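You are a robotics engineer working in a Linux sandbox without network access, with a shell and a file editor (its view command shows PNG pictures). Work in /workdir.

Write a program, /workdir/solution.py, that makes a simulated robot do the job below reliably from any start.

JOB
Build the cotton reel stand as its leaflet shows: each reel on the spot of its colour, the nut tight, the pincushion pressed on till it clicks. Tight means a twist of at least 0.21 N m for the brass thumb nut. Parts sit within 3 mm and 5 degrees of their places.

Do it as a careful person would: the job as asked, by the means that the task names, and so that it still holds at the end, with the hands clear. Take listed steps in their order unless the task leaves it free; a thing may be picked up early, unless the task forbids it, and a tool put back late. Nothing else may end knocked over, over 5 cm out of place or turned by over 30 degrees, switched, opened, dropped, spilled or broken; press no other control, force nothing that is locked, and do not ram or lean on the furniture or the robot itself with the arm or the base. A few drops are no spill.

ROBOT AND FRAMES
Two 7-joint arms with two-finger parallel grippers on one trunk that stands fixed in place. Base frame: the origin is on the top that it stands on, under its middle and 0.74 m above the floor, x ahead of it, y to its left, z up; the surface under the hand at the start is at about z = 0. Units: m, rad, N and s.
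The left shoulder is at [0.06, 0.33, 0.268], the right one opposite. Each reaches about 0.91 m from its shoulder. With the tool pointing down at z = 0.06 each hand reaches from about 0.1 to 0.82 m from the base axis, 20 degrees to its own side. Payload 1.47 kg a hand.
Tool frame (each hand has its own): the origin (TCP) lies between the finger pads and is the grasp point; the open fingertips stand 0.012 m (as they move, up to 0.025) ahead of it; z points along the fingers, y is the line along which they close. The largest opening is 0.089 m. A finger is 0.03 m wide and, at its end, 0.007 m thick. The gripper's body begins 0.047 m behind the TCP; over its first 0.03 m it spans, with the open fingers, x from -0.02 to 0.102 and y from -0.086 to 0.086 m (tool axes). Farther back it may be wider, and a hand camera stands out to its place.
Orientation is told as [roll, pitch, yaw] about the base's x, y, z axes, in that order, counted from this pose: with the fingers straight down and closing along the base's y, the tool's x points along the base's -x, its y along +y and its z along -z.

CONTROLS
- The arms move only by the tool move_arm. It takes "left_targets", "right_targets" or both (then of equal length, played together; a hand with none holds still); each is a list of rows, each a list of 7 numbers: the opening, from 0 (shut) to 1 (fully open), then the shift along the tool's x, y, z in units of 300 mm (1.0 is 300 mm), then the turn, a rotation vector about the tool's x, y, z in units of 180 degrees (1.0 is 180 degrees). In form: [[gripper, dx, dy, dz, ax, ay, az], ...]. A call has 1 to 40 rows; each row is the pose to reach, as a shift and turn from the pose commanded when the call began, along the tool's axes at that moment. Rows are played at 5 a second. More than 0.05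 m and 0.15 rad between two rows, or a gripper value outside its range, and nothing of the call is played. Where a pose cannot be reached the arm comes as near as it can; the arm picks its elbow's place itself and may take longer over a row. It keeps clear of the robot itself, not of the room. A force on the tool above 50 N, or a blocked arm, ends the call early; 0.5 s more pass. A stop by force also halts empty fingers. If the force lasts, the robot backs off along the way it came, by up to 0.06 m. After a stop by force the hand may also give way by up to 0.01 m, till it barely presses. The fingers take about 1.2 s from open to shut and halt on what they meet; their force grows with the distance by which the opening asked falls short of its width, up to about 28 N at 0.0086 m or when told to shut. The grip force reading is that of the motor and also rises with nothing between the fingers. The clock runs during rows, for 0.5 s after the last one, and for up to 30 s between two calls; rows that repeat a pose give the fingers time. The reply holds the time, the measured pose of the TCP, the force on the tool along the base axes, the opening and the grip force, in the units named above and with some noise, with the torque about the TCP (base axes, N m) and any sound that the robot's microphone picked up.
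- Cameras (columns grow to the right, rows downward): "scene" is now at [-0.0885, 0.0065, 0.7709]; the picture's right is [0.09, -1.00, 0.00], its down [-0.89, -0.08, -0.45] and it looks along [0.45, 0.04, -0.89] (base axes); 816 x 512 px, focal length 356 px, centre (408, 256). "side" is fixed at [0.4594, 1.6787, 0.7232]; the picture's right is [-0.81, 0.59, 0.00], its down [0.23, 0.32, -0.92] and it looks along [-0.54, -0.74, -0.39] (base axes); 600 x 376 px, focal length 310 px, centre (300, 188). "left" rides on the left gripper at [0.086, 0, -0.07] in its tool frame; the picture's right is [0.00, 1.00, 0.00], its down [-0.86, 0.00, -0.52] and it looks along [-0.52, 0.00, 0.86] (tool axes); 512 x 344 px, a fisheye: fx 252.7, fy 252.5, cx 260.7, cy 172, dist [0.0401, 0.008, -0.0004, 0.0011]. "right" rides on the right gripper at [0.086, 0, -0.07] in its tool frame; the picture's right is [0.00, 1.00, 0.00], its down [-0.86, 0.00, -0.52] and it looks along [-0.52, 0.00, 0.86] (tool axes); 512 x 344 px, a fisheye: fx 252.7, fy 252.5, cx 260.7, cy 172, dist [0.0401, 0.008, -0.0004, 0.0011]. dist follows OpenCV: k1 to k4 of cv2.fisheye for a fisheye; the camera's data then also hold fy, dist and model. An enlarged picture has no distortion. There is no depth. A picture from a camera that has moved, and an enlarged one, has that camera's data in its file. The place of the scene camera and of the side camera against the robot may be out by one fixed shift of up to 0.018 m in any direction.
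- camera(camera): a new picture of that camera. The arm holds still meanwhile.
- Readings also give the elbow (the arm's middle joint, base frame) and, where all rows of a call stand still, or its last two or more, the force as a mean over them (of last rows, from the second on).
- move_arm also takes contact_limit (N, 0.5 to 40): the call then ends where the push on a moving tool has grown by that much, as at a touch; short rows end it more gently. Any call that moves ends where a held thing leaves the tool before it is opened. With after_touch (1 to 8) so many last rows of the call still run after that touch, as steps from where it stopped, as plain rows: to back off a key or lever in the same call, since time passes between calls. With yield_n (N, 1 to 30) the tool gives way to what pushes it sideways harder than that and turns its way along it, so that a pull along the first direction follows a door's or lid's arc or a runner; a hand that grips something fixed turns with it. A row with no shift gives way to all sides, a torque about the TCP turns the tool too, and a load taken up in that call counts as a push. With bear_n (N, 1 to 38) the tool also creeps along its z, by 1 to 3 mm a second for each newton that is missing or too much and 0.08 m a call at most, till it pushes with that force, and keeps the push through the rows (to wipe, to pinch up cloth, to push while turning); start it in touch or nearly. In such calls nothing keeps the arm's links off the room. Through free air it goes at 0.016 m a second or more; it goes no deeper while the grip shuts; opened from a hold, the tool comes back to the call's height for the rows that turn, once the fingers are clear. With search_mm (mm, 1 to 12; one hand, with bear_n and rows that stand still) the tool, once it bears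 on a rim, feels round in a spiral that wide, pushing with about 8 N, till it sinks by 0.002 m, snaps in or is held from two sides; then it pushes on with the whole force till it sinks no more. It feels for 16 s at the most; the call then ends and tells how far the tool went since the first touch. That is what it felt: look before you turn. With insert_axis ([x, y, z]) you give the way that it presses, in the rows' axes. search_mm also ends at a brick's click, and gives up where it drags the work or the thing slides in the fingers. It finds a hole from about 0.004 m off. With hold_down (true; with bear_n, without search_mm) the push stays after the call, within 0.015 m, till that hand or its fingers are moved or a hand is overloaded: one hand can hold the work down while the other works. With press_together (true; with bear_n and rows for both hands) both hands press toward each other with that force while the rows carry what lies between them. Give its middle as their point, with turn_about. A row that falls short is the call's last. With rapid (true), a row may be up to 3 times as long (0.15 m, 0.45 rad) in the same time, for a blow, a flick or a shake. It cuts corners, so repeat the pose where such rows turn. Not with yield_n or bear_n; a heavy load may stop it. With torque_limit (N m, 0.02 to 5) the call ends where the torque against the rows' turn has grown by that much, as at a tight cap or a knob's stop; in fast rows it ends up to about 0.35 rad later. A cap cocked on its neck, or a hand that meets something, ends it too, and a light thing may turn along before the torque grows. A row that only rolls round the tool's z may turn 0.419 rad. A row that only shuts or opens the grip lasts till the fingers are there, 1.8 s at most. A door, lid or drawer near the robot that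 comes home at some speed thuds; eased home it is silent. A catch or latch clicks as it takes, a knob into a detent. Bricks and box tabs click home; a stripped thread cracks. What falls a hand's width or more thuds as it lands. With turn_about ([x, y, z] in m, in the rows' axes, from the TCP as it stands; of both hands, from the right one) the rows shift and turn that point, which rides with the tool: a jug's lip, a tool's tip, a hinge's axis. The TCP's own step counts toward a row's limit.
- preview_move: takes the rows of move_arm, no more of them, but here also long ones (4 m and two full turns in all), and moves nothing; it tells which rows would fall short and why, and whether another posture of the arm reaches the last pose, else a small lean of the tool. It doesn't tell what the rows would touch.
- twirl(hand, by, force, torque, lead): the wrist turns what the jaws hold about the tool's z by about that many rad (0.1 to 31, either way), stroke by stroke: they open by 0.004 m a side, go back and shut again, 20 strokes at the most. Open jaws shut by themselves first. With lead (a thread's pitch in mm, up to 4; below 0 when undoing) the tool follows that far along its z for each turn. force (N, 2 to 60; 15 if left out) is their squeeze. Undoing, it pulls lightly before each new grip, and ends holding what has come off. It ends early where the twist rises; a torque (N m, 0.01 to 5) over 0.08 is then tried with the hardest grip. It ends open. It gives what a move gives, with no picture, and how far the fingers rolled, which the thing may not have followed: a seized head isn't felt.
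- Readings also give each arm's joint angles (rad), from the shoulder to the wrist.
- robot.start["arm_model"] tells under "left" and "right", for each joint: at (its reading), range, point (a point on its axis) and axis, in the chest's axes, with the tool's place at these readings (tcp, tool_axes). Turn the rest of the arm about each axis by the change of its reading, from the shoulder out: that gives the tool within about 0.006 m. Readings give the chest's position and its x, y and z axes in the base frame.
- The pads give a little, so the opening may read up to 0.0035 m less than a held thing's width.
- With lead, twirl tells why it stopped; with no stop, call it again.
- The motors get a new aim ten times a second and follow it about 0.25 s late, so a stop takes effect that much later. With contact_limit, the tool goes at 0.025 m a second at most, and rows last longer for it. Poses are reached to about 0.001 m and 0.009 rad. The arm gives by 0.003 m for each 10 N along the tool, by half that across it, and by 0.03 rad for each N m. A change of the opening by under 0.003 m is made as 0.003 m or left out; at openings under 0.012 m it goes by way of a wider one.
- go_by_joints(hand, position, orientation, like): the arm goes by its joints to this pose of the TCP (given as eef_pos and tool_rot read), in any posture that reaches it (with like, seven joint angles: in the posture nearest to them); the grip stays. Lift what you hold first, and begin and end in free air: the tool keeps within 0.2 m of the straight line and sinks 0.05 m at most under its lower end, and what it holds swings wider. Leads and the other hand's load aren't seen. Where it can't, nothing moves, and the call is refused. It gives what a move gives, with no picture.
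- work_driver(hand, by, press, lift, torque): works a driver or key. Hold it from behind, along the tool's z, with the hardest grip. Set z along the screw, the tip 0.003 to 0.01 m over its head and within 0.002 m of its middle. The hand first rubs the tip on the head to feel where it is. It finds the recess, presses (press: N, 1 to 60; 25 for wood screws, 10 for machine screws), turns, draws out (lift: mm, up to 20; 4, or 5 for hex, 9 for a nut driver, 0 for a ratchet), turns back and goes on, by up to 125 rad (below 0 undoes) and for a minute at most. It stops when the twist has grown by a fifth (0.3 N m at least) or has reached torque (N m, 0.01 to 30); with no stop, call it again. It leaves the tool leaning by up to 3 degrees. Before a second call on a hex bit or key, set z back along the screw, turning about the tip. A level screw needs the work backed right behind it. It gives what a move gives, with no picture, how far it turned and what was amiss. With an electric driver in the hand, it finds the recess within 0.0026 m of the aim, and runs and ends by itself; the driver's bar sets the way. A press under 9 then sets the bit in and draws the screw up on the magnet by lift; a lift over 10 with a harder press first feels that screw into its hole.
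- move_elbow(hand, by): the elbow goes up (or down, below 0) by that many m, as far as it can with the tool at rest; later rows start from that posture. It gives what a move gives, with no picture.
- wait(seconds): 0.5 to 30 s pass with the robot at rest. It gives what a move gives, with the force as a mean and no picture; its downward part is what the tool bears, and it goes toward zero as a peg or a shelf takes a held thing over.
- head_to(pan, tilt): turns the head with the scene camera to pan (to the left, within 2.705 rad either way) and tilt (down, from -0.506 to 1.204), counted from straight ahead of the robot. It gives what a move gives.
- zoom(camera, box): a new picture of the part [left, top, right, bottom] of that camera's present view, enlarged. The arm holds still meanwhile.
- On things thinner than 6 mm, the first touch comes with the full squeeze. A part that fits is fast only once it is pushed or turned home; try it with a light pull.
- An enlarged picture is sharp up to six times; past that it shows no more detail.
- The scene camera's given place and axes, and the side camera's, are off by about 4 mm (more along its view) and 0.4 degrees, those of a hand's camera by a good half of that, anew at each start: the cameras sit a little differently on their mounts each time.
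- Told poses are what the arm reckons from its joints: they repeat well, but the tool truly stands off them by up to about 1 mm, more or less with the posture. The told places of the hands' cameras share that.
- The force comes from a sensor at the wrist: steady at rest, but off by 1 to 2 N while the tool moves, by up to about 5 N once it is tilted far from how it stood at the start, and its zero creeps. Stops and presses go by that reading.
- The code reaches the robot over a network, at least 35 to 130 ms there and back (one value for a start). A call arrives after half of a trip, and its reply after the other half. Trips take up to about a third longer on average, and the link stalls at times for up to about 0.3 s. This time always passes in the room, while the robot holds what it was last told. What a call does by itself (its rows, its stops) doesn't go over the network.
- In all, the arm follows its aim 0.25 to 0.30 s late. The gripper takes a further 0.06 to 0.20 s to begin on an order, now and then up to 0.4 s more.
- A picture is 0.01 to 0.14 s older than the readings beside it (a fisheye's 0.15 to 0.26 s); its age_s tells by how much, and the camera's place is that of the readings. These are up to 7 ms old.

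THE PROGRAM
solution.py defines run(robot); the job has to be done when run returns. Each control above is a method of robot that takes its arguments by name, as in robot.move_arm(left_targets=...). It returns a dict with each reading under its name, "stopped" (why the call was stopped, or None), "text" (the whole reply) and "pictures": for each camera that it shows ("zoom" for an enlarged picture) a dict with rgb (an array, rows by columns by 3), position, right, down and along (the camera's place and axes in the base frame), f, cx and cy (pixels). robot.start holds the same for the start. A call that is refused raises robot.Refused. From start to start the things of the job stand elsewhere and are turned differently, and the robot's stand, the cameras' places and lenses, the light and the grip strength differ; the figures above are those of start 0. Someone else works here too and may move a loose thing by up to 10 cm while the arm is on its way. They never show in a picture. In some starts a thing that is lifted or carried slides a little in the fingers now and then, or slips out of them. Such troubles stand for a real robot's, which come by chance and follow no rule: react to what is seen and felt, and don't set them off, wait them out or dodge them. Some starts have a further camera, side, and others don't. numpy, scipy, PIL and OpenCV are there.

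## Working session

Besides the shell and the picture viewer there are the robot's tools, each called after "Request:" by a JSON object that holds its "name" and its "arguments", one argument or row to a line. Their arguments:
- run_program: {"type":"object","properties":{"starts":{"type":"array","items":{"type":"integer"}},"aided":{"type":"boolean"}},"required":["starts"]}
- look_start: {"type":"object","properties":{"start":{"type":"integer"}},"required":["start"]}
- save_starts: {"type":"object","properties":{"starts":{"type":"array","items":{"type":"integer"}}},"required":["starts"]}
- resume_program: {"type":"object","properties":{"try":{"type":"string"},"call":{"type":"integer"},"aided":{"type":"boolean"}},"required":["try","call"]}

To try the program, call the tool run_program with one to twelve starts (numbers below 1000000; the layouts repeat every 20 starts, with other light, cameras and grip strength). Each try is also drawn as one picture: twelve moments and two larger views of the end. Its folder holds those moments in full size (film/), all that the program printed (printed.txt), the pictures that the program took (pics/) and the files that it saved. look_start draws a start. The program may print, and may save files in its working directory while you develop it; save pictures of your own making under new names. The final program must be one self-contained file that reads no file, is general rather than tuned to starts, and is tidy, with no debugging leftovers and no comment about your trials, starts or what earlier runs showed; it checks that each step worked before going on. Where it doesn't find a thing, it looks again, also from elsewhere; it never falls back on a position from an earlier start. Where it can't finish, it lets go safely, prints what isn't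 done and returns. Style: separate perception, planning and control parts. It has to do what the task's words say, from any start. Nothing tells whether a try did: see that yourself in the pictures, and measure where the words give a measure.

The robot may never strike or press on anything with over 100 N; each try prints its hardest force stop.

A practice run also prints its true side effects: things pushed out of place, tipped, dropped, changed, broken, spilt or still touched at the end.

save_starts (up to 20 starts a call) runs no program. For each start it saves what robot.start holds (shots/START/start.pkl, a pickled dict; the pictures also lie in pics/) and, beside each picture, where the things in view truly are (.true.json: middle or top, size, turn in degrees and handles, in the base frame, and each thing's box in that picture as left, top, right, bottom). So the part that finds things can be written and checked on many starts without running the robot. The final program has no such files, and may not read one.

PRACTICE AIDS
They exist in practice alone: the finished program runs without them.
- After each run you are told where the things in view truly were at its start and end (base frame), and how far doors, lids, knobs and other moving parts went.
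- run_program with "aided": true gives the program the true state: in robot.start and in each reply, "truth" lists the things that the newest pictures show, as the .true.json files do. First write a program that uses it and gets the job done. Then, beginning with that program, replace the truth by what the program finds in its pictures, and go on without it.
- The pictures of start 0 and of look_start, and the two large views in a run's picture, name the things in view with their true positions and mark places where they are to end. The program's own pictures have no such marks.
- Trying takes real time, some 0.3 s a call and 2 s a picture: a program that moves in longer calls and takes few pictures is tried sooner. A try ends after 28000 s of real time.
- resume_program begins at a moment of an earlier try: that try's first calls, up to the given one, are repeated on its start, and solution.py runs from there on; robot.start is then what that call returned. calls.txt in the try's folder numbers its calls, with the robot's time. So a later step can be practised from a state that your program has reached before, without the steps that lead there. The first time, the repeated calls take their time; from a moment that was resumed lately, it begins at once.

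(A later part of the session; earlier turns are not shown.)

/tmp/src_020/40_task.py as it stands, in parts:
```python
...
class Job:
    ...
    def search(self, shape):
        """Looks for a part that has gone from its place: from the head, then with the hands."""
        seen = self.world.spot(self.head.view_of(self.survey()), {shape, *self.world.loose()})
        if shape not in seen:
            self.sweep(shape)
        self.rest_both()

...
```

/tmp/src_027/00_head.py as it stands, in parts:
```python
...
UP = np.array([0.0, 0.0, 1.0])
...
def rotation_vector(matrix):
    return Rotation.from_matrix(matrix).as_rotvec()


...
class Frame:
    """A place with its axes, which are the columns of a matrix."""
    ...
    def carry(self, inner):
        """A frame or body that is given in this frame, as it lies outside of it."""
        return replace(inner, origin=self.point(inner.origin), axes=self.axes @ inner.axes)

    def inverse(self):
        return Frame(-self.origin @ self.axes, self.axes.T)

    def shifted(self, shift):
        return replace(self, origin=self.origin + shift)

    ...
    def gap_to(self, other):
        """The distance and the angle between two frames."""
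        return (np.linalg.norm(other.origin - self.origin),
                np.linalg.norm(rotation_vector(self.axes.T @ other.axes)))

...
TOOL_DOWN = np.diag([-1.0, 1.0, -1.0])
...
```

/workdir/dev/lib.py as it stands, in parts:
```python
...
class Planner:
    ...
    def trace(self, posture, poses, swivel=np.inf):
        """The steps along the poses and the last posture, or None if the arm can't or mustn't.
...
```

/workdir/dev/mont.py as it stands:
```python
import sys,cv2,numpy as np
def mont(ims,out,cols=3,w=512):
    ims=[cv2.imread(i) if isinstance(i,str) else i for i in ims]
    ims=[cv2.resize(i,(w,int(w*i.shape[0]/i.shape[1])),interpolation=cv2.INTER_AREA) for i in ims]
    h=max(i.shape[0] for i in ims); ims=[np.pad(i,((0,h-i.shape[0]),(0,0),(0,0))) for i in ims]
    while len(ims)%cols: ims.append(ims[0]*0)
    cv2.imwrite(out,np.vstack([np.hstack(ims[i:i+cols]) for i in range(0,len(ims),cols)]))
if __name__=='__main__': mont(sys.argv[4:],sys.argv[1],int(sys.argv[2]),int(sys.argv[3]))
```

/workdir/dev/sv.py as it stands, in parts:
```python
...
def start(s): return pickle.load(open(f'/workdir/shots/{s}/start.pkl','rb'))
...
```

```bash
cd /workdir/runs; sed -n '/== mount blue/,/== mount small white/p' 030_start77/trace.txt | cut -c1-620
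```

```text
[215  350.6] == mount blue reel
[221  361.0] grasp right tilt -0.0 yaw 120 [ 0.2417  0.1594 -0.    ]
[225  366.8]     measure blue ree sup 0.99 n 255 d [-0.1, 0.1, 0.0] rot [0.0, 0.0, 0.0]
[227  368.7]     measure blue ree sup 0.99 n 229 d [-0.1, -0.4, -0.0] rot [0.0, 0.0, 0.0]
[234  382.3]     line_up blue ree sup 0.71 n 239 d [-1.0, 0.1, 0.6] rot [-0.0, -0.2, -0.0]
[234  382.3]     track base sup 0.64 n 1098 d [-0.3, 0.9, 0.0] rot [0.0, 0.0, 0.8]
[239  389.2]     confirm blue ree sup 0.86 n 276 d [0.5, -0.4, -0.2] rot [0.0, 0.0, 0.0]
[239  389.2]     judge 0.92
[242  395.9] == mount purple reel
[245  400.8] grasp left tilt -0.0 yaw -60 [ 0.4611  0.3826 -0.    ]
[249  406.3]     measure purple r sup 0.94 n 248 d [-0.2, -0.3, 0.0] rot [0.0, 0.0, 0.0]
[251  408.1]     measure purple r sup 0.9 n 220 d [-0.3, 0.2, 0.0] rot [0.0, 0.0, 0.0]
[258  421.0]     line_up purple r sup 0.21 n 230 d [8.0, -0.1, 11.4] rot [-1.9, 1.1, 0.0]
[258  421.0]     track base sup 0.62 n 1329 d [0.5, -0.3, 0.0] rot [0.0, 0.0, -0.3]
[260  424.6]   * move_arm {'contact_limit': 10.0} [0.4635, 0.0886, 0.0887] F [-0.7, 0.7, 0.8] open 0.0297 left joints allow a turn about the tool's z of: [2.269, -4.712] | stopped in row 3 (left hand): the force on the tool changed by as much as was asked; the commanded pose now lies on the row's line, as far along as the tool got
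[261  441.9]   * move_arm {'bear_n': 8, 'search_mm': 3, 'insert_axis': [0.0018639423138811493, -0.0014380031881520627, 0.9999972289291013]} [0.4608, 0.0905, 0.0881] F [-0.5, -0.6, 6.2] open 0.0297 left joints allow a turn about the tool's z of: [2.269, -4.712] | the left tool went since the first touch: [-0.003, 0.0021, -0.0006]
[262  443.0]   * move_arm {'contact_limit': 10.0} [0.4602, 0.0913, 0.0878] F [0.0, -0.4, 0.4] open 0.0297 left joints allow a turn about the tool's z of: [1.571, -4.712] | stopped in row 1 (left hand): the force on the tool changed by as much as was asked; the commanded pose now lies on the row's line, as far along as the tool got
[263  460.2]   * move_arm {'bear_n': 8, 'search_mm': 3, 'insert_axis': [-0.004999979166692709, -0.0019999736667356827, 0.9999855000517084]} [0.4609, 0.0907, 0.0877] F [-3.3, -0.6, 7.1] open 0.0297 left joints allow a turn about the tool's z of: [2.269, -4.712] | the left tool went since the first touch: [0.0006, -0.0005, -0.0001]
[264  461.4]   * move_arm {'contact_limit': 10.0} [0.4608, 0.0912, 0.0876] F [-2.4, 0.0, 1.1] open 0.0297 left joints allow a turn about the tool's z of: [2.269, -4.712] | stopped in row 1 (left hand): the force on the tool changed by as much as was asked; the commanded pose now lies on the row's line, as far along as the tool got
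[265  478.6]   * move_arm {'bear_n': 8, 'search_mm': 3, 'insert_axis': [-0.008999878500492074, -0.029994285392937456, 0.999509552245872]} [0.4581, 0.0922, 0.0868] F [1.3, -2.5, 7.5] open 0.0297 left joints allow a turn about the tool's z of: [2.269, -4.712] | the left tool went since the first touch: [-0.0029, 0.0008, -0.0006]
[266  479.7]   * move_arm {'contact_limit': 10.0} [0.4585, 0.0923, 0.0865] F [-0.1, 0.1, -0.5] open 0.0297 left joints allow a turn about the tool's z of: [2.269, -4.712] | stopped in row 1 (left hand): the force on the tool changed by as much as was asked; the commanded pose now lies on the row's line, as far along as the tool got
[267  497.0]   * move_arm {'bear_n': 8, 'search_mm': 3, 'insert_axis': [-0.011999712002073596, -0.01099898619348442, 0.9998675058299389]} [0.458, 0.0929, 0.0862] F [-4.1, -5.0, 7.1] open 0.0297 left joints allow a turn about the tool's z of: [2.269, -4.712] | the left tool went since the first touch: [-0.0004, 0.0009, 0.0]
[267  497.0] !! MISHAP the purple reel does not slide down
[268  498.6] !! MISHAP the left arm fell short
[268  498.6] == mount purple reel
[271  500.4]     line_up purple r sup 0.22 n 229 d [8.1, 0.6, 7.1] rot [-0.0, 0.0, 0.0]
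[271  500.4]     track base sup 0.65 n 1335 d [-4.4, 2.7, 0.0] rot [0.0, 0.0, 3.2]
[272  502.2] !! MISHAP the left arm fell short
[273  503.9] !! MISHAP the left arm fell short
[273  503.9] == mount purple reel
[276  505.7]     line_up purple r sup 0.77 n 253 d [0.5, -0.2, 19.1] rot [0.2, -0.1, -0.0]
[276  505.7]     track base sup 0.6 n 1340 d [0.0, 0.1, 0.0] rot [0.0, 0.0, 0.0]
[281  512.6]     confirm purple r sup 0.9 n 288 d [-0.2, 0.0, 0.1] rot [0.0, 0.0, 0.0]
[281  512.6]     judge 0.94
[284  518.6] == mount upper tier
[290  536.4] grasp right tilt -0.3 yaw 75 [ 0.1296 -0.155   0.    ]
[294  542.0]     measure upper ti sup 0.99 n 178 d [0.2, -0.1, 0.1] rot [0.0, 0.0, -0.1]
[296  543.7]     measure upper ti sup 0.93 n 167 d [0.2, -0.9, 0.1] rot [0.0, 0.0, -0.3]
[306  559.3]     line_up upper ti sup 0.87 n 164 d [-0.7, 0.0, 0.8] rot [-0.1, -0.1, -0.1]
[306  559.3]     track base sup 0.75 n 647 d [0.4, 0.5, 0.0] rot [0.0, 0.0, 0.7]
[308  562.4]   * move_arm {'contact_limit': 10.0} [0.406, 0.0569, 0.2298] F [0.0, -0.8, 0.9] open 0.0223 right joints allow a turn about the tool's z of: [4.538, -1.396] | stopped in row 2 (right hand): the force on the tool changed by as much as was asked; the commanded pose now lies on the row's line, as far along as the tool got
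[309  574.5]   * move_arm {'bear_n': 8, 'search_mm': 3, 'insert_axis': [-0.2982374078502032, -0.0015821065328562335, 0.9544904114226136]} [0.4036, 0.0568, 0.1567] F [0.1, -0.3, 0.8] open 0.0223 right joints allow a turn about the tool's z of: [4.712, -1.396] | the right tool went since the first touch: [-0.0025, -0.0004, -0.0731] | stopped in row 3 (right hand): it sank and bears again, or is held from two sides; the commanded pose is now the measured one
[313  578.0]     confirm upper ti sup 0.91 n 219 d [-0.7, -0.7, -0.7] rot [0.0, 0.0, -0.6]
[313  578.0]     judge 0.93
[316  584.9] == mount small white reel
```

```bash
cd /workdir/runs; sed -n '/== mount small white/,$p' 030_start77/trace.txt | grep -v "judge\|measure" | cut -c1-420; sed -n 256,282p 030_start77/calls.txt | cut -c1-260; echo; sed -n 314,330p 030_start74/calls.txt | cut -c1-260
```

```text
[316  584.9] == mount small white reel
[325  599.8] grasp left tilt -0.0 yaw 90 [0.1438 0.0732 0.    ]
[335  612.0]     line_up small wh sup 0.87 n 219 d [-0.1, 0.0, -0.1] rot [0.3, 0.3, 0.0]
[335  612.0]     track upper ti sup 0.79 n 242 d [-0.8, -0.6, 0.0] rot [0.0, 0.0, -0.2]
[340  618.1]     confirm small wh sup 0.91 n 277 d [0.5, 0.4, 0.3] rot [0.0, 0.0, 0.0]
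[346  626.9] == mount small black reel
[355  640.1] grasp left tilt -0.0 yaw 120 [ 0.2412 -0.0753  0.    ]
[365  653.9]     line_up small bl sup 0.9 n 242 d [-0.3, -0.0, 0.3] rot [0.0, -0.0, -0.0]
[365  653.9]     track upper ti sup 0.85 n 489 d [-0.3, -0.1, 0.0] rot [0.0, 0.0, -0.7]
[370  660.5]     confirm small bl sup 0.93 n 273 d [0.3, 0.6, 0.2] rot [0.0, 0.0, 0.0]
[375  668.7] == mount small pink reel
[382  678.8] grasp left tilt -0.0 yaw -135 [ 0.2567  0.0753 -0.    ]
[392  691.1]     line_up small pi sup 0.96 n 207 d [0.3, 0.0, -3.9] rot [-0.0, 1.3, 0.0]
[392  691.1]     track upper ti sup 0.85 n 122 d [-0.4, -0.2, 0.0] rot [0.0, 0.0, 0.4]
[397  697.5]     confirm small pi sup 0.97 n 269 d [0.5, 0.4, 0.5] rot [0.0, 0.0, 0.0]
[403  706.7] == mount thumb nut
[406  713.7] grasp right tilt -0.0 yaw -90 [ 0.3721 -0.2889  0.    ]
[419  729.2]     line_up thumb nu sup 0.96 n 86 d [-1.2, -0.0, 1.2] rot [0.0, -0.0, 0.0]
[419  729.2]     track upper ti sup 0.83 n 819 d [1.0, 0.9, 0.0] rot [0.0, 0.0, -0.0]
[421  732.4]   * move_arm {'contact_limit': 10.0} [0.4068, 0.0562, 0.2059] F [-0.2, -0.3, 1.2] open 0.0276 right joints allow a turn about the tool's z of: [3.316, -2.967] | stopped in row 3 (right hand): the force on the tool changed by as much as was asked; the commanded pose now lies on the row's line, as far along as the tool got
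[426  744.8]     confirm thumb nu sup 0.72 n 106 d [-0.7, -1.1, 0.3] rot [0.0, 0.0, 0.0]
[436  760.4]     track upper ti sup 0.82 n 994 d [0.2, -0.3, 0.0] rot [0.0, 0.0, -0.4]
[439  794.7]   * twirl {'hand': 'left', 'by': 9.0, 'torque': 0.32, 'lead': 1.25} [0.4056, 0.0537, 0.1823] F [0.1, 0.8, -0.5] open 0.0444 fingers rolled: 9.006 | strokes: 4
[440  833.6]   * twirl {'hand': 'left', 'by': 9.0, 'torque': 0.32, 'lead': 1.25} [0.4052, 0.0536, 0.1802] F [0.1, 0.5, -0.6] open 0.0439 fingers rolled: 9.006 | strokes: 4
[441  873.4]   * twirl {'hand': 'left', 'by': 9.0, 'torque': 0.32, 'lead': 1.25} [0.4053, 0.0534, 0.178] F [0.0, 0.6, -0.8] open 0.0437 fingers rolled: 9.006 | strokes: 4
[442  913.1]   * twirl {'hand': 'left', 'by': 9.0, 'torque': 0.32, 'lead': 1.25} [0.4051, 0.053, 0.1759] F [-0.1, 0.8, -0.5] open 0.0428 fingers rolled: 9.006 | strokes: 4
[443  937.3]   * twirl {'hand': 'left', 'by': 9.0, 'torque': 0.32, 'lead': 1.25} [0.4056, 0.0528, 0.1755] F [0.0, 1.0, -0.4] open 0.0421 fingers rolled: 1.972 | strokes: 4 | stopped: the twist at the wrist rose to the torque asked for
[445  938.9]     confirm thumb nu sup 0.76 n 106 d [-1.1, -1.2, 0.4] rot [0.0, 0.0, 0.0]
[448  945.6] == mount pincushion
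[454  954.1] grasp right tilt -0.0 yaw -135 [ 0.3399 -0.1116 -0.    ]
[464  966.1]     line_up pincushi sup 0.84 n 71 d [0.2, -0.1, 0.4] rot [1.7, -1.7, 0.0]
[464  966.1]     track upper ti sup 0.74 n 762 d [-0.4, -0.1, 0.0] rot [0.0, 0.0, 0.4]
[466  969.3]   * move_arm {'contact_limit': 10.0} [0.4064, 0.0561, 0.2064] F [-0.7, -0.6, -0.3] open 0.0465 right joints allow a turn about the tool's z of: [2.967, -3.665] | stopped in row 2 (right hand): the force on the tool changed by as much as was asked; the commanded pose now lies on the row's line, as far along as the tool got
[467  987.4]   * move_arm {'bear_n': 8, 'search_mm': 3, 'insert_axis': [0.03940987574096606, -0.0022390645335557554, 0.9992206204257876]} [0.4043, 0.0546, 0.1985] F [0.7, 2.4, 7.1] open 0.0465 right joints allow a turn about the tool's z of: [2.967, -3.665] | the right tool went since the first touch: [-0.0017, -0.0014, -0.0006]
[470  991.5] !! MISHAP the right arm fell short
[473  998.0] == mount pincushion
[479 1006.1]     confirm pincushi sup 0.93 n 88 d [-0.6, -0.9, 1.0] rot [0.0, 0.0, 0.0]
[489 1022.3]     track upper ti sup 0.83 n 764 d [0.2, 0.5, 0.0] rot [0.0, 0.0, -0.3]
[492 1027.8]   * move_arm {'contact_limit': 22.0} [0.4071, 0.0556, 0.2327] F [-0.4, 1.1, 0.2] open 0.0129 left joints allow a turn about the tool's z of: [2.094, -4.014] | heard: snap | stopped in row 9 (left hand): the force on the tool changed by as much as was asked; the commanded pose now lies on the row's line, as far along as the tool got
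[496 1035.5] end cpu 112
256 415.1 s preview_move
257 421.0 s move_arm
258 421.1 s zoom
259 422.9 s move_arm
260 424.6 s move_arm
261 441.9 s move_arm
262 443.0 s move_arm
263 460.2 s move_arm
264 461.4 s move_arm
265 478.6 s move_arm
266 479.7 s move_arm
267 497.0 s move_arm
268 498.6 s move_arm
269 498.9 s preview_move
270 500.4 s move_arm
271 500.5 s zoom
272 502.2 s move_arm
273 503.9 s move_arm
274 504.3 s preview_move
275 505.7 s move_arm
276 505.9 s zoom
277 507.5 s move_arm
278 509.7 s move_arm
279 510.9 s move_arm
280 512.6 s move_arm
281 512.7 s zoom
282 513.1 s preview_move

314 522.9 s preview_move
315 525.3 s move_arm
316 527.0 s go_by_joints
317 527.1 s preview_move
318 529.4 s move_arm
319 529.5 s zoom
320 531.0 s move_arm
321 534.1 s move_arm
322 535.5 s move_arm
323 536.7 s move_arm
324 537.8 s move_arm
325 539.2 s move_arm
326 539.3 s zoom
327 540.8 s move_arm
328 541.0 s preview_move
329 544.8 s move_arm
330 546.4 s go_by_joints
```

```bash
cd /workdir/dev; cat t_v.py lk.py; python3 t_v.py 030_start77:251:purple 030_start77:258:purple 030_start77:271:purple 030_start77:276:purple
```

```text
from lk import *
import sys
ims=[]
for a in sys.argv[1:]:
    run,n,name=a.split(':'); l=at(looks(run),int(n)); v=view(l); W=world(l)
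    sh=next(s for s in SHAPES.values() if name in s.name); b=W.parts[sh]
    im=bgr(l).copy()
    for u in visible_rims(v,b,())[1]: cv2.circle(im,tuple(np.int32(u*16)),16,(0,255,0),-1,shift=4)
    cv2.putText(im,a,(2,14),0,.5,(0,255,255)); ims.append(im)
mont(ims,'/tmp/m.png',3,460)
from sv import *
from mont import mont
def looks(run):
    L=pickle.load(open(glob.glob(f'/workdir/runs/{run}/looks.pkl')[0],'rb'))
    for l in L:
        if 'gains' not in l: l['gains']=gains(int(run.split('start')[1]),l['side'])
    return L
def view(l): return View(l['pic'],l['gains'],l['mount'],l['opening'])
def B(t): return t and Body(t[1],t[2],SHAPES[t[0]])
def world(l):
    s=l['state']; W=World(); W.walls,W.leaflets,W.clutter=s['walls'],s['leaflets'],s['clutter']
    W.parts={SHAPES[t[0]]:B(t) for t in s['parts']}; W.mounted={SHAPES[n] for n in s['mounted']}
    return W
def held(l): return B(l['state']['held'][l['side']=='right'])
def truth(l): return {NAMES[t['name']]:t for t in l['truth'] if t['name'] in NAMES}
def tbody(t): 
    sh=NAMES[t['name']]; return Body(np.array([*t['centre'][:2],t['foot_top_z'][0]]),turn(UP*np.radians(t['yaw'])),sh)
def bgr(l): return np.ascontiguousarray(l['pic']['rgb'][...,::-1])
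def at(L,n): return next(l for l in L if l['n']==n)
```

View /tmp/m.png

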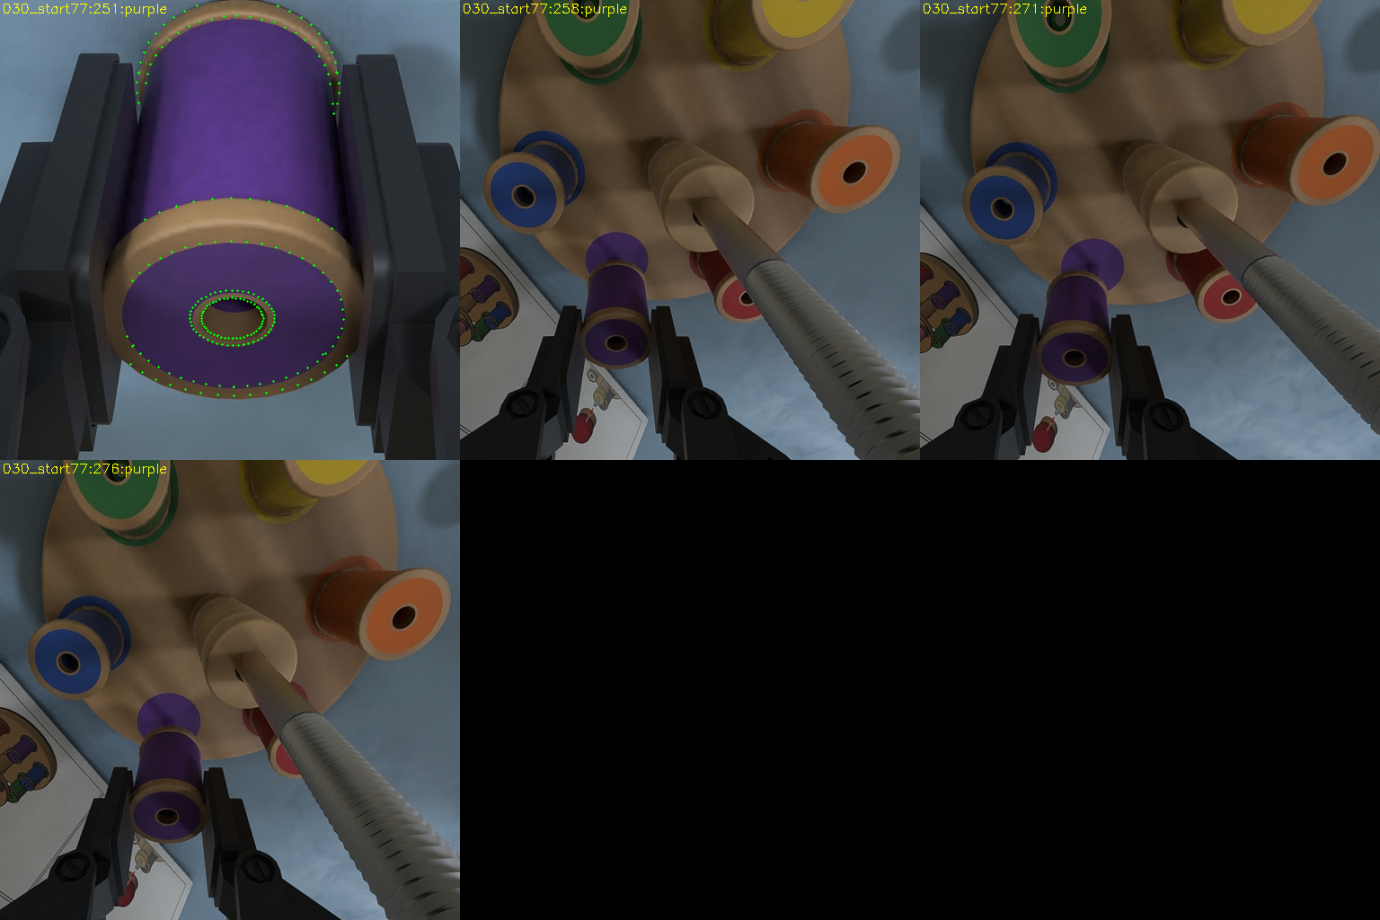

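```bash
cd /workdir/dev; cat probe_run.py | head -60; grep -l "still turned" ../runs/*/trace.txt
```

```text
def run(robot):
    import pickle
    job = Job(robot); w = job.world; job.find_room(); print(w.walls)
    w.clutter = np.array([(x, y, .03, .1) for x in np.arange(.0, .7, .05) for y in np.arange(-.6, .7, .05)])
    out = []
    for arm in job.arms: job.rest(arm)
    arm = job.arms[1]; sh = arm.chain.shoulder * [1, 1, 0]
    for tilt in (0.0, -.3, .3, -.6, .58, -.9):
        for yaw in np.arange(-6, 6) * np.pi / 6:
            b = .4
            t = tool_pose(sh + .23 * heading(b) + UP * .02, b + yaw, tilt)
            way = job.go(arm, [Target(t.shifted(UP * .2))])
            if not way: continue
            level = job.planner(arm).level_elbow(arm.posture)
            try:
                if level and abs(arm.posture.joints[2]) > .15: arm.take_posture(level)
            except Mishap: pass
            poses = line(arm.pose, t) + [t.shifted(-heading(b) * .005 * k) for k in range(1, 33)]
            reply = job.link.call("preview_move", **arm._rows(poses))
            out.append((tilt, yaw, arm.posture.joints, [(p.origin, p.axes) for p in poses], reply))
    pickle.dump((out, robot.start["arm_model"], robot.start["chest position"], job.arms[0].posture.joints), open("probe.pkl", "wb"))
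../runs/022_start29/trace.txt
../runs/022_start32/trace.txt
../runs/025_start60/trace.txt
../runs/030_start74/trace.txt
```

```bash
cd /workdir/dev; python3 - <<'E'
import re,glob
for f in sorted(glob.glob('../runs/0[23]*/trace.txt')):
    L=open(f).read().split('\n'); cur=None; out=[]
    for i,l in enumerate(L):
        m=re.search(r'== mount (.*)',l)
        if m: cur=m.group(1)
        if 'grasp' in l and 'tilt' in l: g=l.split('grasp ')[1].split(' yaw')[0]
        m=re.search(r'since the first touch: (\[.*?\])',l)
        if m: out.append(f"{cur}({g}):{[round(1000*x,1) for x in eval(m.group(1))]}")
    if any('mount' in l for l in L): print(f.split('/')[2],' ; '.join(out)[:400])
E
```

```text
020_start0 
020_start10 column(right tilt -0.0):[2.7, 0.0, -35.6] ; column(right tilt -0.0):[-1.8, 0.1, -79.9]
020_start11 thumb nut(right tilt -0.6):[-0.3, 0.6, -9.8] ; thumb nut(right tilt -0.6):[0.2, -1.8, -6.2]
020_start3 
020_start8 column(left tilt -0.0):[-1.2, 1.4, -44.7]
021_start13 thumb nut(right tilt -0.3):[-2.1, 0.5, -21.8] ; pincushion(right tilt -0.0):[-1.9, 1.5, -9.2]
021_start2 column(left tilt -0.0):[-0.8, 0.3, -79.6] ; orange reel(right tilt 0.6):[-3.3, -0.2, -33.4] ; blue reel(left tilt 0.6):[-2.9, 0.3, -33.6] ; upper tier(right tilt -0.0):[-1.0, -1.0, 0.1]
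021_start4 
021_start7 small black reel(right tilt -1.05):[0.2, 3.0, -19.0]
022_start25 
022_start29 column(left tilt 0.6):[-0.1, -1.0, -0.4] ; column(left tilt 0.6):[1.9, 0.3, -0.2]
022_start32 column(left tilt 0.6):[1.1, -0.4, -80.4] ; thumb nut(right tilt -0.0):[-2.2, -0.7, -29.5]
024_start40 
024_start41 
024_start42 
024_start43 
024_start44 
025_start60 upper tier(right tilt -0.0):[0.1, 0.7, -38.6]
025_start61 pincushion(right tilt -0.0):[0.1, -0.7, 0.0]
025_start62 thumb nut(right tilt -0.0):[-0.1, -0.1, -0.8]
025_start63 column(left tilt -0.6):[-4.8, -2.4, -0.8] ; column(left tilt -0.6):[-8.9, -1.0, -0.2] ; column(left tilt -0.6):[-0.4, 0.6, 0.0] ; column(left tilt -0.6):[-4.6, -3.3, -0.8] ; upper tier(right tilt -0.0):[-0.2, -1.1, -51.4] ; thumb nut(right tilt -0.0):[-0.7, -0.8, -21.1]
025_start64 upper tier(right tilt -0.0):[-0.2, -0.6, -38.4] ; pincushion(right tilt -0.0):[-0.9, -1.5, 0.5]
026_start65 
026_start66 
026_start67 pincushion(right tilt -0.0):[0.1, 0.9, 0.2]
026_start68 
026_start69 upper tier(right tilt -0.0):[-0.5, -1.5, 0.0]
027_start70 column(right tilt 0.6):[-0.8, 2.2, -79.7] ; upper tier(right tilt -0.0):[-0.9, 0.5, -38.2] ; thumb nut(right tilt -0.0):[-1.3, 0.8, -12.1] ; thumb nut(right tilt -0.0):[-0.1, 0.1, -5.4] ; pincushion(right tilt -0.0):[-0.4, 0.6, -8.3]
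027_start71 thumb nut(right tilt -0.6):[-0.5, -2.0, -11.2] ; pincushion(right tilt -0.3):[-1.5, -2.2, -9.2]
027_start72 
027_start73 
027_start86 thumb nut(left tilt -0.0):[-0.1, 0.2, -0.3]
028_start11 
028_start17 small white reel(left tilt -0.6):[1.6, -1.9, -15.9] ; small black reel(left tilt -0.0):[0.7, 2.8, -21.8]
028_start4 
030_start74 upper tier(right tilt -0.3):[-1.4, -3.0, -73.1]
030_start75 small pink reel(right tilt -0.0):[0.5, -1.5, -0.3]
030_start76 upper tier(right tilt -0.0):[0.1, -0.8, -38.3] ; small black reel(right tilt -0.0):[-0.9, -1.0, -21.1] ; thumb nut(right tilt -0.6):[1.0, -3.2, -21.3] ; pincushion(right tilt -0.0):[-1.2, -1.3, -9.0]
030_start77 purple reel(left tilt -0.0):[-3.0, 2.1, -0.6] ; purple reel(left tilt -0.0):[0.6, -0.5, -0.1] ; purple reel(left tilt -0.0):[-2.9, 0.8, -0.6] ; purple reel(left tilt -0.0):[-0.4, 0.9, 0.0] ; upper tier(right tilt -0.3):[-2.5, -0.4, -73.1] ; thumb nut(right tilt -0.0):[-2.7, -2.0, -21.9] ; pincushion(right tilt -0.0):[-1.7, -1.4, -0.6]
030_start78 upper tier(right tilt -0.0):[0.7, -2.1, -35.0] ; upper tier(right tilt -0.0):[-0.9, -1.5, -0.9]
030_start79 thumb nut(right tilt 0.58):[2.6, 0.1, -21.7] ; pincushion(right tilt -0.3):[1.2, 0.6, 0.3]
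```

```bash
cd /workdir; cp solution.py /tmp/solution_030.py; cp -r src /tmp/src_030; cat > solution.py <<'E'
import numpy as np
def run(robot):
    def tier(tag):
        r = robot.zoom(camera="right", box=[150, 60, 370, 280])
        T = {t['name']: t for t in r.get('truth', [])}
        t, b = T.get('upper tier'), T.get('reel stand base')
        print(tag, 'tier', t and (t['yaw'], t['centre']), 'base', b and (b['yaw'], b['centre']), 'rot', r['right_tool_rot'], 'pos', r['right_eef_pos'], 'F', r['right_force'], 'T', r['right_ft_torque'], 'open', r['right_opening'], r['right_finger_force'])
    print(robot.start['text'][:1500])
    w = (0.023 + 0.008) / 0.0888
    tier('start')
    for angle in (0.05, 0.05, 0.1, -0.1, -0.05):
        robot.move_arm(right_targets=[[0, 0, 0, 0, 0, 0, 0]]); tier('gripped')
        robot.move_arm(right_targets=[[0, 0, 0, 0, 0, 0, -angle / np.pi]] * 3); tier(f'turned {np.degrees(angle):.1f}')
        robot.move_arm(right_targets=[[w, 0, 0, 0, 0, 0, 0]]); tier('opened')
E
grep -n "still turned" -B8 -A8 runs/025_start60/trace.txt | cut -c1-200 | head -40
```

```text
73-[315  487.7]   * move_arm {'contact_limit': 10.0} [0.3283, 0.0122, 0.2273] F [0.2, 0.1, -0.7] open 0.0235 right joints allow a turn about the tool's z of: [3.84, -2.269] | stopped in row 2 (right h
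74-[316  497.5]   * move_arm {'bear_n': 8, 'search_mm': 3, 'insert_axis': [0.00018560535633494626, 0.0006667794267430728, 0.9999997604778952]} [0.3281, 0.0119, 0.1538] F [0.1, -0.2, 0.2] open 0.022 ri
75-[320  501.0]     confirm upper ti sup 0.34 n 247 d [0.6, -0.1, -0.0] rot [0.0, 0.0, 4.8]
76-[320  501.0]     judge 0.41
77-[323  504.6]     confirm upper ti sup 0.38 n 182 d [0.2, -0.5, -0.6] rot [0.0, 0.0, -8.6]
78-[323  504.6]     judge 0.63
79-[336  521.4]     track base sup 0.81 n 901 d [-0.1, 0.6, 0.0] rot [0.0, 0.0, 0.1]
80-[343  530.7]     track upper ti sup 0.84 n 238 d [0.1, 0.4, 0.0] rot [0.0, 0.0, -7.8]
81:[343  530.7] !! MISHAP the upper tier is still turned
82-[354  546.1]     track base sup 0.82 n 874 d [-0.2, -0.2, 0.0] rot [0.0, 0.0, -0.1]
83-[361  555.4]     track upper ti sup 0.84 n 240 d [-0.5, -0.3, 0.0] rot [0.0, 0.0, 0.7]
84-[364  562.2] == mount small white reel
85-[371  571.3] grasp right tilt -0.0 yaw -150 [ 0.2518 -0.1482  0.    ]
86-[375  576.2]     measure small wh sup 0.95 n 242 d [0.3, -0.1, 0.0] rot [0.0, 0.0, 0.0]
87-[377  577.5]     measure small wh sup 0.9 n 221 d [0.3, 0.6, -0.0] rot [0.0, 0.0, 0.0]
88-[381  583.9]     line_up small wh sup 0.92 n 233 d [-0.2, 0.0, 0.2] rot [0.1, 0.1, 0.0]
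89-[381  583.9]     track upper ti sup 0.97 n 70 d [0.3, 0.0, 0.0] rot [0.0, 0.0, -0.1]
```

Request:
{"name": "resume_program", "arguments": {
  "try": "030_start74",
  "call": 321,
  "aided": true
}}

```text
start 74: the program crashed; ended at 534 s after 1 calls; force stops 0; side effects: none; picture: runs/031_start74/film.png
truly, at the start (base frame, m): reel stand base middle [0.248, -0.099, 0.09], turned 14.0 degrees; red cotton reel middle [0.326, 0.145, 0.023], turned -22.0 degrees; orange cotton reel middle [0.344, 0.09, 0.023], turned -173.0 degrees; yellow cotton reel middle [0.162, 0.142, 0.023], turned -64.0 degrees; green cotton reel middle [0.466, 0.071, 0.023], turned 8.0 degrees; blue cotton reel middle [0.258, -0.274, 0.023], turned -102.0 degrees; purple cotton reel middle [0.414, -0.25, 0.023], turned -26.0 degrees; small white cotton reel middle [0.539, -0.487, 0.016], turned 146.0 degrees; small black cotton reel middle [0.253, -0.588, 0.016], turned -2.0 degrees; small pink cotton reel middle [0.396, -0.463, 0.016], turned -87.0 degrees; turned column middle [0.4, -0.103, 0.04], turned -136.0 degrees; upper tier middle [0.286, -0.412, 0.022], turned -25.0 degrees; brass thumb nut middle [0.184, -0.557, 0.007], turned -1.0 degrees; pincushion middle [0.407, -0.528, 0.019], turned 37.0 degrees; reel stand leaflet middle [0.565, -0.2, 0.133], turned -89.0 degrees; red peg middle [0.408, 0.33, 0.065], turned 90.0 degrees
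truly, at the end (base frame, m): reel stand base middle [0.248, -0.099, 0.09], turned 14.0 degrees; red cotton reel middle [0.31, -0.083, 0.049], turned 113.0 degrees; orange cotton reel middle [0.266, -0.037, 0.049], turned -156.0 degrees; yellow cotton reel middle [0.203, -0.052, 0.049], turned 87.0 degrees; green cotton reel middle [0.185, -0.114, 0.049], turned -29.0 degrees; blue cotton reel middle [0.231, -0.159, 0.049], turned 139.0 degrees; purple cotton reel middle [0.293, -0.144, 0.049], turned -45.0 degrees; small white cotton reel middle [0.539, -0.487, 0.016], turned 146.0 degrees; small black cotton reel middle [0.253, -0.588, 0.016], turned -2.0 degrees; small pink cotton reel middle [0.396, -0.463, 0.016], turned -87.0 degrees; turned column middle [0.249, -0.099, 0.066], turned -136.0 degrees; upper tier middle [0.249, -0.099, 0.128], turned 12.0 degrees; brass thumb nut middle [0.184, -0.557, 0.007], turned -1.0 degrees; pincushion middle [0.407, -0.528, 0.019], turned 37.0 degrees; reel stand leaflet middle [0.565, -0.2, 0.133], turned -89.0 degrees; black knob middle [0.213, 0.275, 0.014], turned 90.0 degrees
time_s: 534.1
left_eef_pos: [0.2667, 0.5039, 0.4921]
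left_tool_rot: [0.0, 0.002, -2.615]
left_force: [0.0, 0.0, 0.0]
left_ft_torque: [0.01, 0.0, 0.0]
left_opening: 0.0405
left_finger_force: 0.1
left_joint angles: [-0.667, -0.525, -0.019, 1.744, -0.01, 1.922, -0.159]
left_elbow: [-0.0198, 0.2678, 0.5479]
right_eef_pos: [0.2479, -0.0978, 0.1547]
right_tool_rot: [-0.002, 0.002, -1.831]
right_force: [0.5, -0.1, 0.3]
right_ft_torque: [0.02, 0.09, 0.0]
right_opening: 0.0308
right_finger_force: 0.0
right_joint angles: [0.377, -0.571, 0.51, 2.723, 0.332, 0.955, -0.691]
right_elbow: [-0.0608, -0.35, 0.5392]
right joints allow a turn about the tool's z of: [4.363, -3.491]
chest position: [-0.0, -0.0, 0.2679]
chest axes: [[1.0, 0.0, 0.0], [0.0, 1.0, 0.0], [0.0, 0.0, 1.0]]
head pan, tilt: [-0.12, 1.098]
Traceback (most recent call last):
  File "solution.py", line 10, in run
    tier('start')
    ~~~~^^^^^^^^^
  File "solution.py", line 7, in tier
    print(tag, 'tier', t and (t['yaw'], t['centre']), 'base', b and (b['yaw'], b['centre']), 'rot', r['right_tool_rot'], 'pos', r['right_eef_pos'], 'F', r['right_force'], 'T', r['right_ft_torque'], 'open', r['right_opening'], r['right_finger_force'])
                                                                                                    ~^^^^^^^^^^^^^^^^^^
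KeyError: 'right_tool_rot'
```

```bash
cd /workdir; cat > solution.py <<'E'
import numpy as np
def run(robot):
    def tier(tag, r):
        z = robot.camera(camera="right")
        T = {t['name']: t for t in z.get('truth', [])}
        t, b = T.get('upper tier'), T.get('reel stand base')
        print(tag, 'tier', t and (t['yaw'], t['centre']), 'base', b and b['yaw'], 'yaw', round(np.degrees(r['right_tool_rot'][2]), 1), 'pos', r['right_eef_pos'], 'F', r['right_force'], 'T', r['right_ft_torque'][2], 'open', r['right_opening'], r['right_finger_force'])
    w = (0.023 + 0.008) / 0.0888
    tier('start', robot.start)
    for angle in (0.05, 0.05, 0.1, -0.1, -0.05):
        tier('gripped', robot.move_arm(right_targets=[[0, 0, 0, 0, 0, 0, 0]]))
        tier(f'turned {np.degrees(angle):.1f}', robot.move_arm(right_targets=[[0, 0, 0, 0, 0, 0, -angle / np.pi]] * 3))
        tier('opened', robot.move_arm(right_targets=[[w, 0, 0, 0, 0, 0, 0]]))
E
```

```text
(no output)
```

Request:
{"name": "resume_program", "arguments": {
  "try": "030_start74",
  "call": 321,
  "aided": true
}}

```text
start 74: the program ran to its end; ended at 555 s after 31 calls; force stops 0; side effects: none; picture: runs/032_start74/film.png
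truly, at the start (base frame, m): reel stand base middle [0.248, -0.099, 0.09], turned 14.0 degrees; red cotton reel middle [0.326, 0.145, 0.023], turned -22.0 degrees; orange cotton reel middle [0.344, 0.09, 0.023], turned -173.0 degrees; yellow cotton reel middle [0.162, 0.142, 0.023], turned -64.0 degrees; green cotton reel middle [0.466, 0.071, 0.023], turned 8.0 degrees; blue cotton reel middle [0.258, -0.274, 0.023], turned -102.0 degrees; purple cotton reel middle [0.414, -0.25, 0.023], turned -26.0 degrees; small white cotton reel middle [0.539, -0.487, 0.016], turned 146.0 degrees; small black cotton reel middle [0.253, -0.588, 0.016], turned -2.0 degrees; small pink cotton reel middle [0.396, -0.463, 0.016], turned -87.0 degrees; turned column middle [0.4, -0.103, 0.04], turned -136.0 degrees; upper tier middle [0.286, -0.412, 0.022], turned -25.0 degrees; brass thumb nut middle [0.184, -0.557, 0.007], turned -1.0 degrees; pincushion middle [0.407, -0.528, 0.019], turned 37.0 degrees; reel stand leaflet middle [0.565, -0.2, 0.133], turned -89.0 degrees; red peg middle [0.408, 0.33, 0.065], turned 90.0 degrees
truly, at the end (base frame, m): reel stand base middle [0.248, -0.099, 0.09], turned 14.0 degrees; red cotton reel middle [0.31, -0.083, 0.049], turned 113.0 degrees; orange cotton reel middle [0.266, -0.037, 0.049], turned -156.0 degrees; yellow cotton reel middle [0.203, -0.052, 0.049], turned 87.0 degrees; green cotton reel middle [0.185, -0.114, 0.049], turned -29.0 degrees; blue cotton reel middle [0.231, -0.159, 0.049], turned 139.0 degrees; purple cotton reel middle [0.293, -0.144, 0.049], turned -45.0 degrees; small white cotton reel middle [0.539, -0.487, 0.016], turned 146.0 degrees; small black cotton reel middle [0.253, -0.588, 0.016], turned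 -2.0 degrees; small pink cotton reel middle [0.396, -0.463, 0.016], turned -87.0 degrees; turned column middle [0.249, -0.099, 0.066], turned -136.0 degrees; upper tier middle [0.248, -0.098, 0.128], turned 11.0 degrees; brass thumb nut middle [0.184, -0.557, 0.007], turned -1.0 degrees; pincushion middle [0.407, -0.528, 0.019], turned 37.0 degrees; reel stand leaflet middle [0.565, -0.2, 0.133], turned -89.0 degrees; black knob middle [0.213, 0.275, 0.014], turned 90.0 degrees
start tier (12.0, [0.249, -0.099, 0.128]) base 14.0 yaw -104.9 pos [0.2479, -0.0978, 0.1547] F [0.5, -0.1, 0.3] T 0.0 open 0.0308 0.0
gripped tier (8.0, [0.248, -0.099, 0.128]) base 14.0 yaw -104.9 pos [0.2481, -0.0976, 0.1551] F [0.6, 0.1, 0.7] T 0.0 open 0.0224 27.9
turned 2.9 tier (11.0, [0.248, -0.098, 0.128]) base 14.0 yaw -102.4 pos [0.2481, -0.0967, 0.1552] F [0.6, -0.3, 0.5] T 0.01 open 0.0224 27.8
opened tier (11.0, [0.248, -0.098, 0.128]) base 14.0 yaw -102.4 pos [0.2481, -0.0968, 0.1551] F [0.0, 0.0, 0.4] T 0.0 open 0.0316 0.0
gripped tier (11.0, [0.248, -0.098, 0.128]) base 14.0 yaw -102.4 pos [0.2481, -0.0968, 0.1551] F [0.2, -0.1, 0.5] T 0.0 open 0.0224 28.4
turned 2.9 tier (13.0, [0.248, -0.099, 0.128]) base 14.0 yaw -99.4 pos [0.2483, -0.0969, 0.1551] F [0.4, 0.2, 0.7] T 0.01 open 0.0224 28.7
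opened tier (13.0, [0.248, -0.099, 0.128]) base 14.0 yaw -99.4 pos [0.2482, -0.0969, 0.155] F [0.4, 0.1, 0.1] T 0.01 open 0.0316 0.1
gripped tier (13.0, [0.248, -0.099, 0.128]) base 14.0 yaw -99.4 pos [0.2483, -0.0969, 0.155] F [0.3, -0.3, 0.6] T 0.01 open 0.0224 27.8
turned 5.7 tier (19.0, [0.248, -0.098, 0.128]) base 14.0 yaw -93.6 pos [0.2481, -0.0966, 0.155] F [0.2, -0.2, 0.5] T 0.01 open 0.0224 27.9
opened tier (19.0, [0.248, -0.098, 0.128]) base 14.0 yaw -93.6 pos [0.2481, -0.0967, 0.155] F [-0.1, -0.1, 0.2] T 0.0 open 0.0316 0.1
gripped tier (19.0, [0.248, -0.098, 0.128]) base 14.0 yaw -93.6 pos [0.2481, -0.0966, 0.155] F [0.2, 0.0, 0.1] T 0.0 open 0.0224 27.6
turned -5.7 tier (14.0, [0.248, -0.098, 0.128]) base 14.0 yaw -99.1 pos [0.2481, -0.0967, 0.155] F [0.2, -0.1, 0.6] T 0.0 open 0.0224 27.7
opened tier (14.0, [0.248, -0.098, 0.128]) base 14.0 yaw -99.0 pos [0.2481, -0.0967, 0.1549] F [0.1, -0.2, 0.2] T 0.0 open 0.0316 0.0
gripped tier (14.0, [0.248, -0.098, 0.128]) base 14.0 yaw -99.0 pos [0.2481, -0.0967, 0.1549] F [0.2, 0.0, 0.6] T 0.01 open 0.0224 28.2
turned -2.9 tier (11.0, [0.248, -0.098, 0.128]) base 14.0 yaw -102.1 pos [0.2482, -0.0968, 0.1549] F [0.2, -0.3, 0.3] T 0.0 open 0.0224 27.8
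opened tier (11.0, [0.248, -0.098, 0.128]) base 14.0 yaw -102.1 pos [0.2482, -0.0968, 0.1548] F [0.1, 0.1, 0.2] T 0.0 open 0.0316 0.0
```

```bash
cd /workdir; cat src/00_head.py > solution.py; cat >> solution.py <<'E'
def run(robot):
    S = dict(r=robot.start)
    def measured(r): return Frame(np.array(r['right_eef_pos']), Rotation.from_euler('xyz', r['right_tool_rot']).as_matrix() @ TOOL_DOWN)
    def extra(r): return ' | '.join(l for l in r['text'].split('\n') if not l.startswith(('left_', 'right_', 'time_s', 'chest', 'head ', 'right joints')))
    S['b'] = measured(robot.start); w = 0.031 / 0.0888
    def go(goal, **k):
        n = max(1, int(S['b'].gap_to(goal)[0] / 0.04) + 1); d = S['b'].inverse().carry(goal)
        rows = [[w, *(d.origin * t / 0.3), *(rotation_vector(d.axes) * t / np.pi)] for t in list(np.arange(1, n + 1) / n) + [1, 1]]
        r = robot.move_arm(right_targets=rows, **k); S['b'] = goal; return r
    rng = np.random.default_rng(0)
    def sample(tag, home, n=8):
        E = []
        for _ in range(n):
            m = measured(go(home.shifted(rng.uniform(-.02, .02, 3)))); E.append([*(1000 * (m.origin - S['b'].origin)), *(1000 * rotation_vector(m.axes @ S['b'].axes.T))])
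        print(tag, 'mean', np.mean(E, 0).round(2), 'sd', np.std(E, 0).round(2))
    def joints(p):
        r = robot.go_by_joints(hand='right', position=p.origin.tolist(), orientation=Rotation.from_matrix(p.axes @ TOOL_DOWN).as_euler('xyz').tolist(), like=S['r']['right_joint angles'])
        S['b'] = p; print('joints', r['time_s'], (1000 * (measured(r).origin - p.origin)).round(1), extra(r))
    low = S['b']; home = low.shifted(UP * 0.11); go(home); sample('as found', home)
    for k in range(2):
        S['r'] = go(home); print('t', S['r']['time_s']); joints(home.shifted([0.002, 0.001, 0])); sample('after joints', home)
    go(home); go(low.shifted([0.0, 0.0, 0.05])); w = 0.013 / 0.0888
    r = go(low.shifted([0, 0, 0.05])); r = go(low.shifted([0, 0, 0.02])); print(extra(r))
    r = go(S['b'], bear_n=8, search_mm=3, insert_axis=[0, 0, 1]); print(r['right_eef_pos'], r['stopped'], extra(r)); S['b'] = measured(r)
    go(S['b'].shifted(UP * .09)); sample('after search', home)
    S['r'] = go(home); joints(home); sample('after joints', home)
E
```

```text
(no output)
```

Request:
{"name": "resume_program", "arguments": {
  "try": "030_start74",
  "call": 321
}}

```text
start 74: the program ran to its end; ended at 618 s after 53 calls; force stops 0; side effects: none; picture: runs/033_start74/film.png
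truly, at the start (base frame, m): reel stand base middle [0.248, -0.099, 0.09], turned 14.0 degrees; red cotton reel middle [0.326, 0.145, 0.023], turned -22.0 degrees; orange cotton reel middle [0.344, 0.09, 0.023], turned -173.0 degrees; yellow cotton reel middle [0.162, 0.142, 0.023], turned -64.0 degrees; green cotton reel middle [0.466, 0.071, 0.023], turned 8.0 degrees; blue cotton reel middle [0.258, -0.274, 0.023], turned -102.0 degrees; purple cotton reel middle [0.414, -0.25, 0.023], turned -26.0 degrees; small white cotton reel middle [0.539, -0.487, 0.016], turned 146.0 degrees; small black cotton reel middle [0.253, -0.588, 0.016], turned -2.0 degrees; small pink cotton reel middle [0.396, -0.463, 0.016], turned -87.0 degrees; turned column middle [0.4, -0.103, 0.04], turned -136.0 degrees; upper tier middle [0.286, -0.412, 0.022], turned -25.0 degrees; brass thumb nut middle [0.184, -0.557, 0.007], turned -1.0 degrees; pincushion middle [0.407, -0.528, 0.019], turned 37.0 degrees; reel stand leaflet middle [0.565, -0.2, 0.133], turned -89.0 degrees; red peg middle [0.408, 0.33, 0.065], turned 90.0 degrees
truly, at the end (base frame, m): reel stand base middle [0.248, -0.099, 0.09], turned 14.0 degrees; red cotton reel middle [0.31, -0.083, 0.049], turned 113.0 degrees; orange cotton reel middle [0.266, -0.037, 0.049], turned -156.0 degrees; yellow cotton reel middle [0.203, -0.052, 0.049], turned 87.0 degrees; green cotton reel middle [0.186, -0.114, 0.049], turned -29.0 degrees; blue cotton reel middle [0.231, -0.159, 0.049], turned 139.0 degrees; purple cotton reel middle [0.293, -0.144, 0.049], turned -45.0 degrees; small white cotton reel middle [0.539, -0.487, 0.016], turned 146.0 degrees; small black cotton reel middle [0.253, -0.588, 0.016], turned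 -2.0 degrees; small pink cotton reel middle [0.396, -0.463, 0.016], turned -87.0 degrees; turned column middle [0.248, -0.099, 0.066], turned -137.0 degrees; upper tier middle [0.248, -0.099, 0.128], turned 11.0 degrees; pincushion middle [0.407, -0.528, 0.019], turned 37.0 degrees; reel stand leaflet middle [0.565, -0.2, 0.133], turned -89.0 degrees; black knob middle [0.213, 0.275, 0.014], turned 90.0 degrees; red peg middle [0.351, 0.39, 0.065], turned 90.0 degrees
as found mean [ 0.21  1.11  0.35 -0.02 -1.03 -0.  ] sd [0.28 0.21 0.2  0.34 1.03 0.  ]
t 547.5
joints 548.4 [ 0.2 -0.4  0.3] 
after joints mean [-0.02 -0.09 -0.14  0.11 -0.55 -0.  ] sd [0.31 0.28 0.28 0.4  0.88 0.  ]
t 559.7
joints 560.6 [ 0.1 -0.5 -0.2] 
after joints mean [ 0.03 -0.29 -0.15  0.23 -1.09 -0.  ] sd [0.36 0.29 0.21 0.42 1.04 0.  ]

[0.2499, -0.0987, 0.1752] None the right tool went since the first touch: [0.0017, -0.001, -0.0001]
after search mean [-0.24 -1.06 -4.87 -2.06  7.79 -0.87] sd [0.32 0.26 0.29 0.   0.   0.33]
joints 607.1 [ 0.4 -0.3 -0.5] 
after joints mean [-0.01 -0.07 -0.   -3.9  -1.03 -2.  ] sd [0.21 0.25 0.29 0.84 0.22 0.  ]
```

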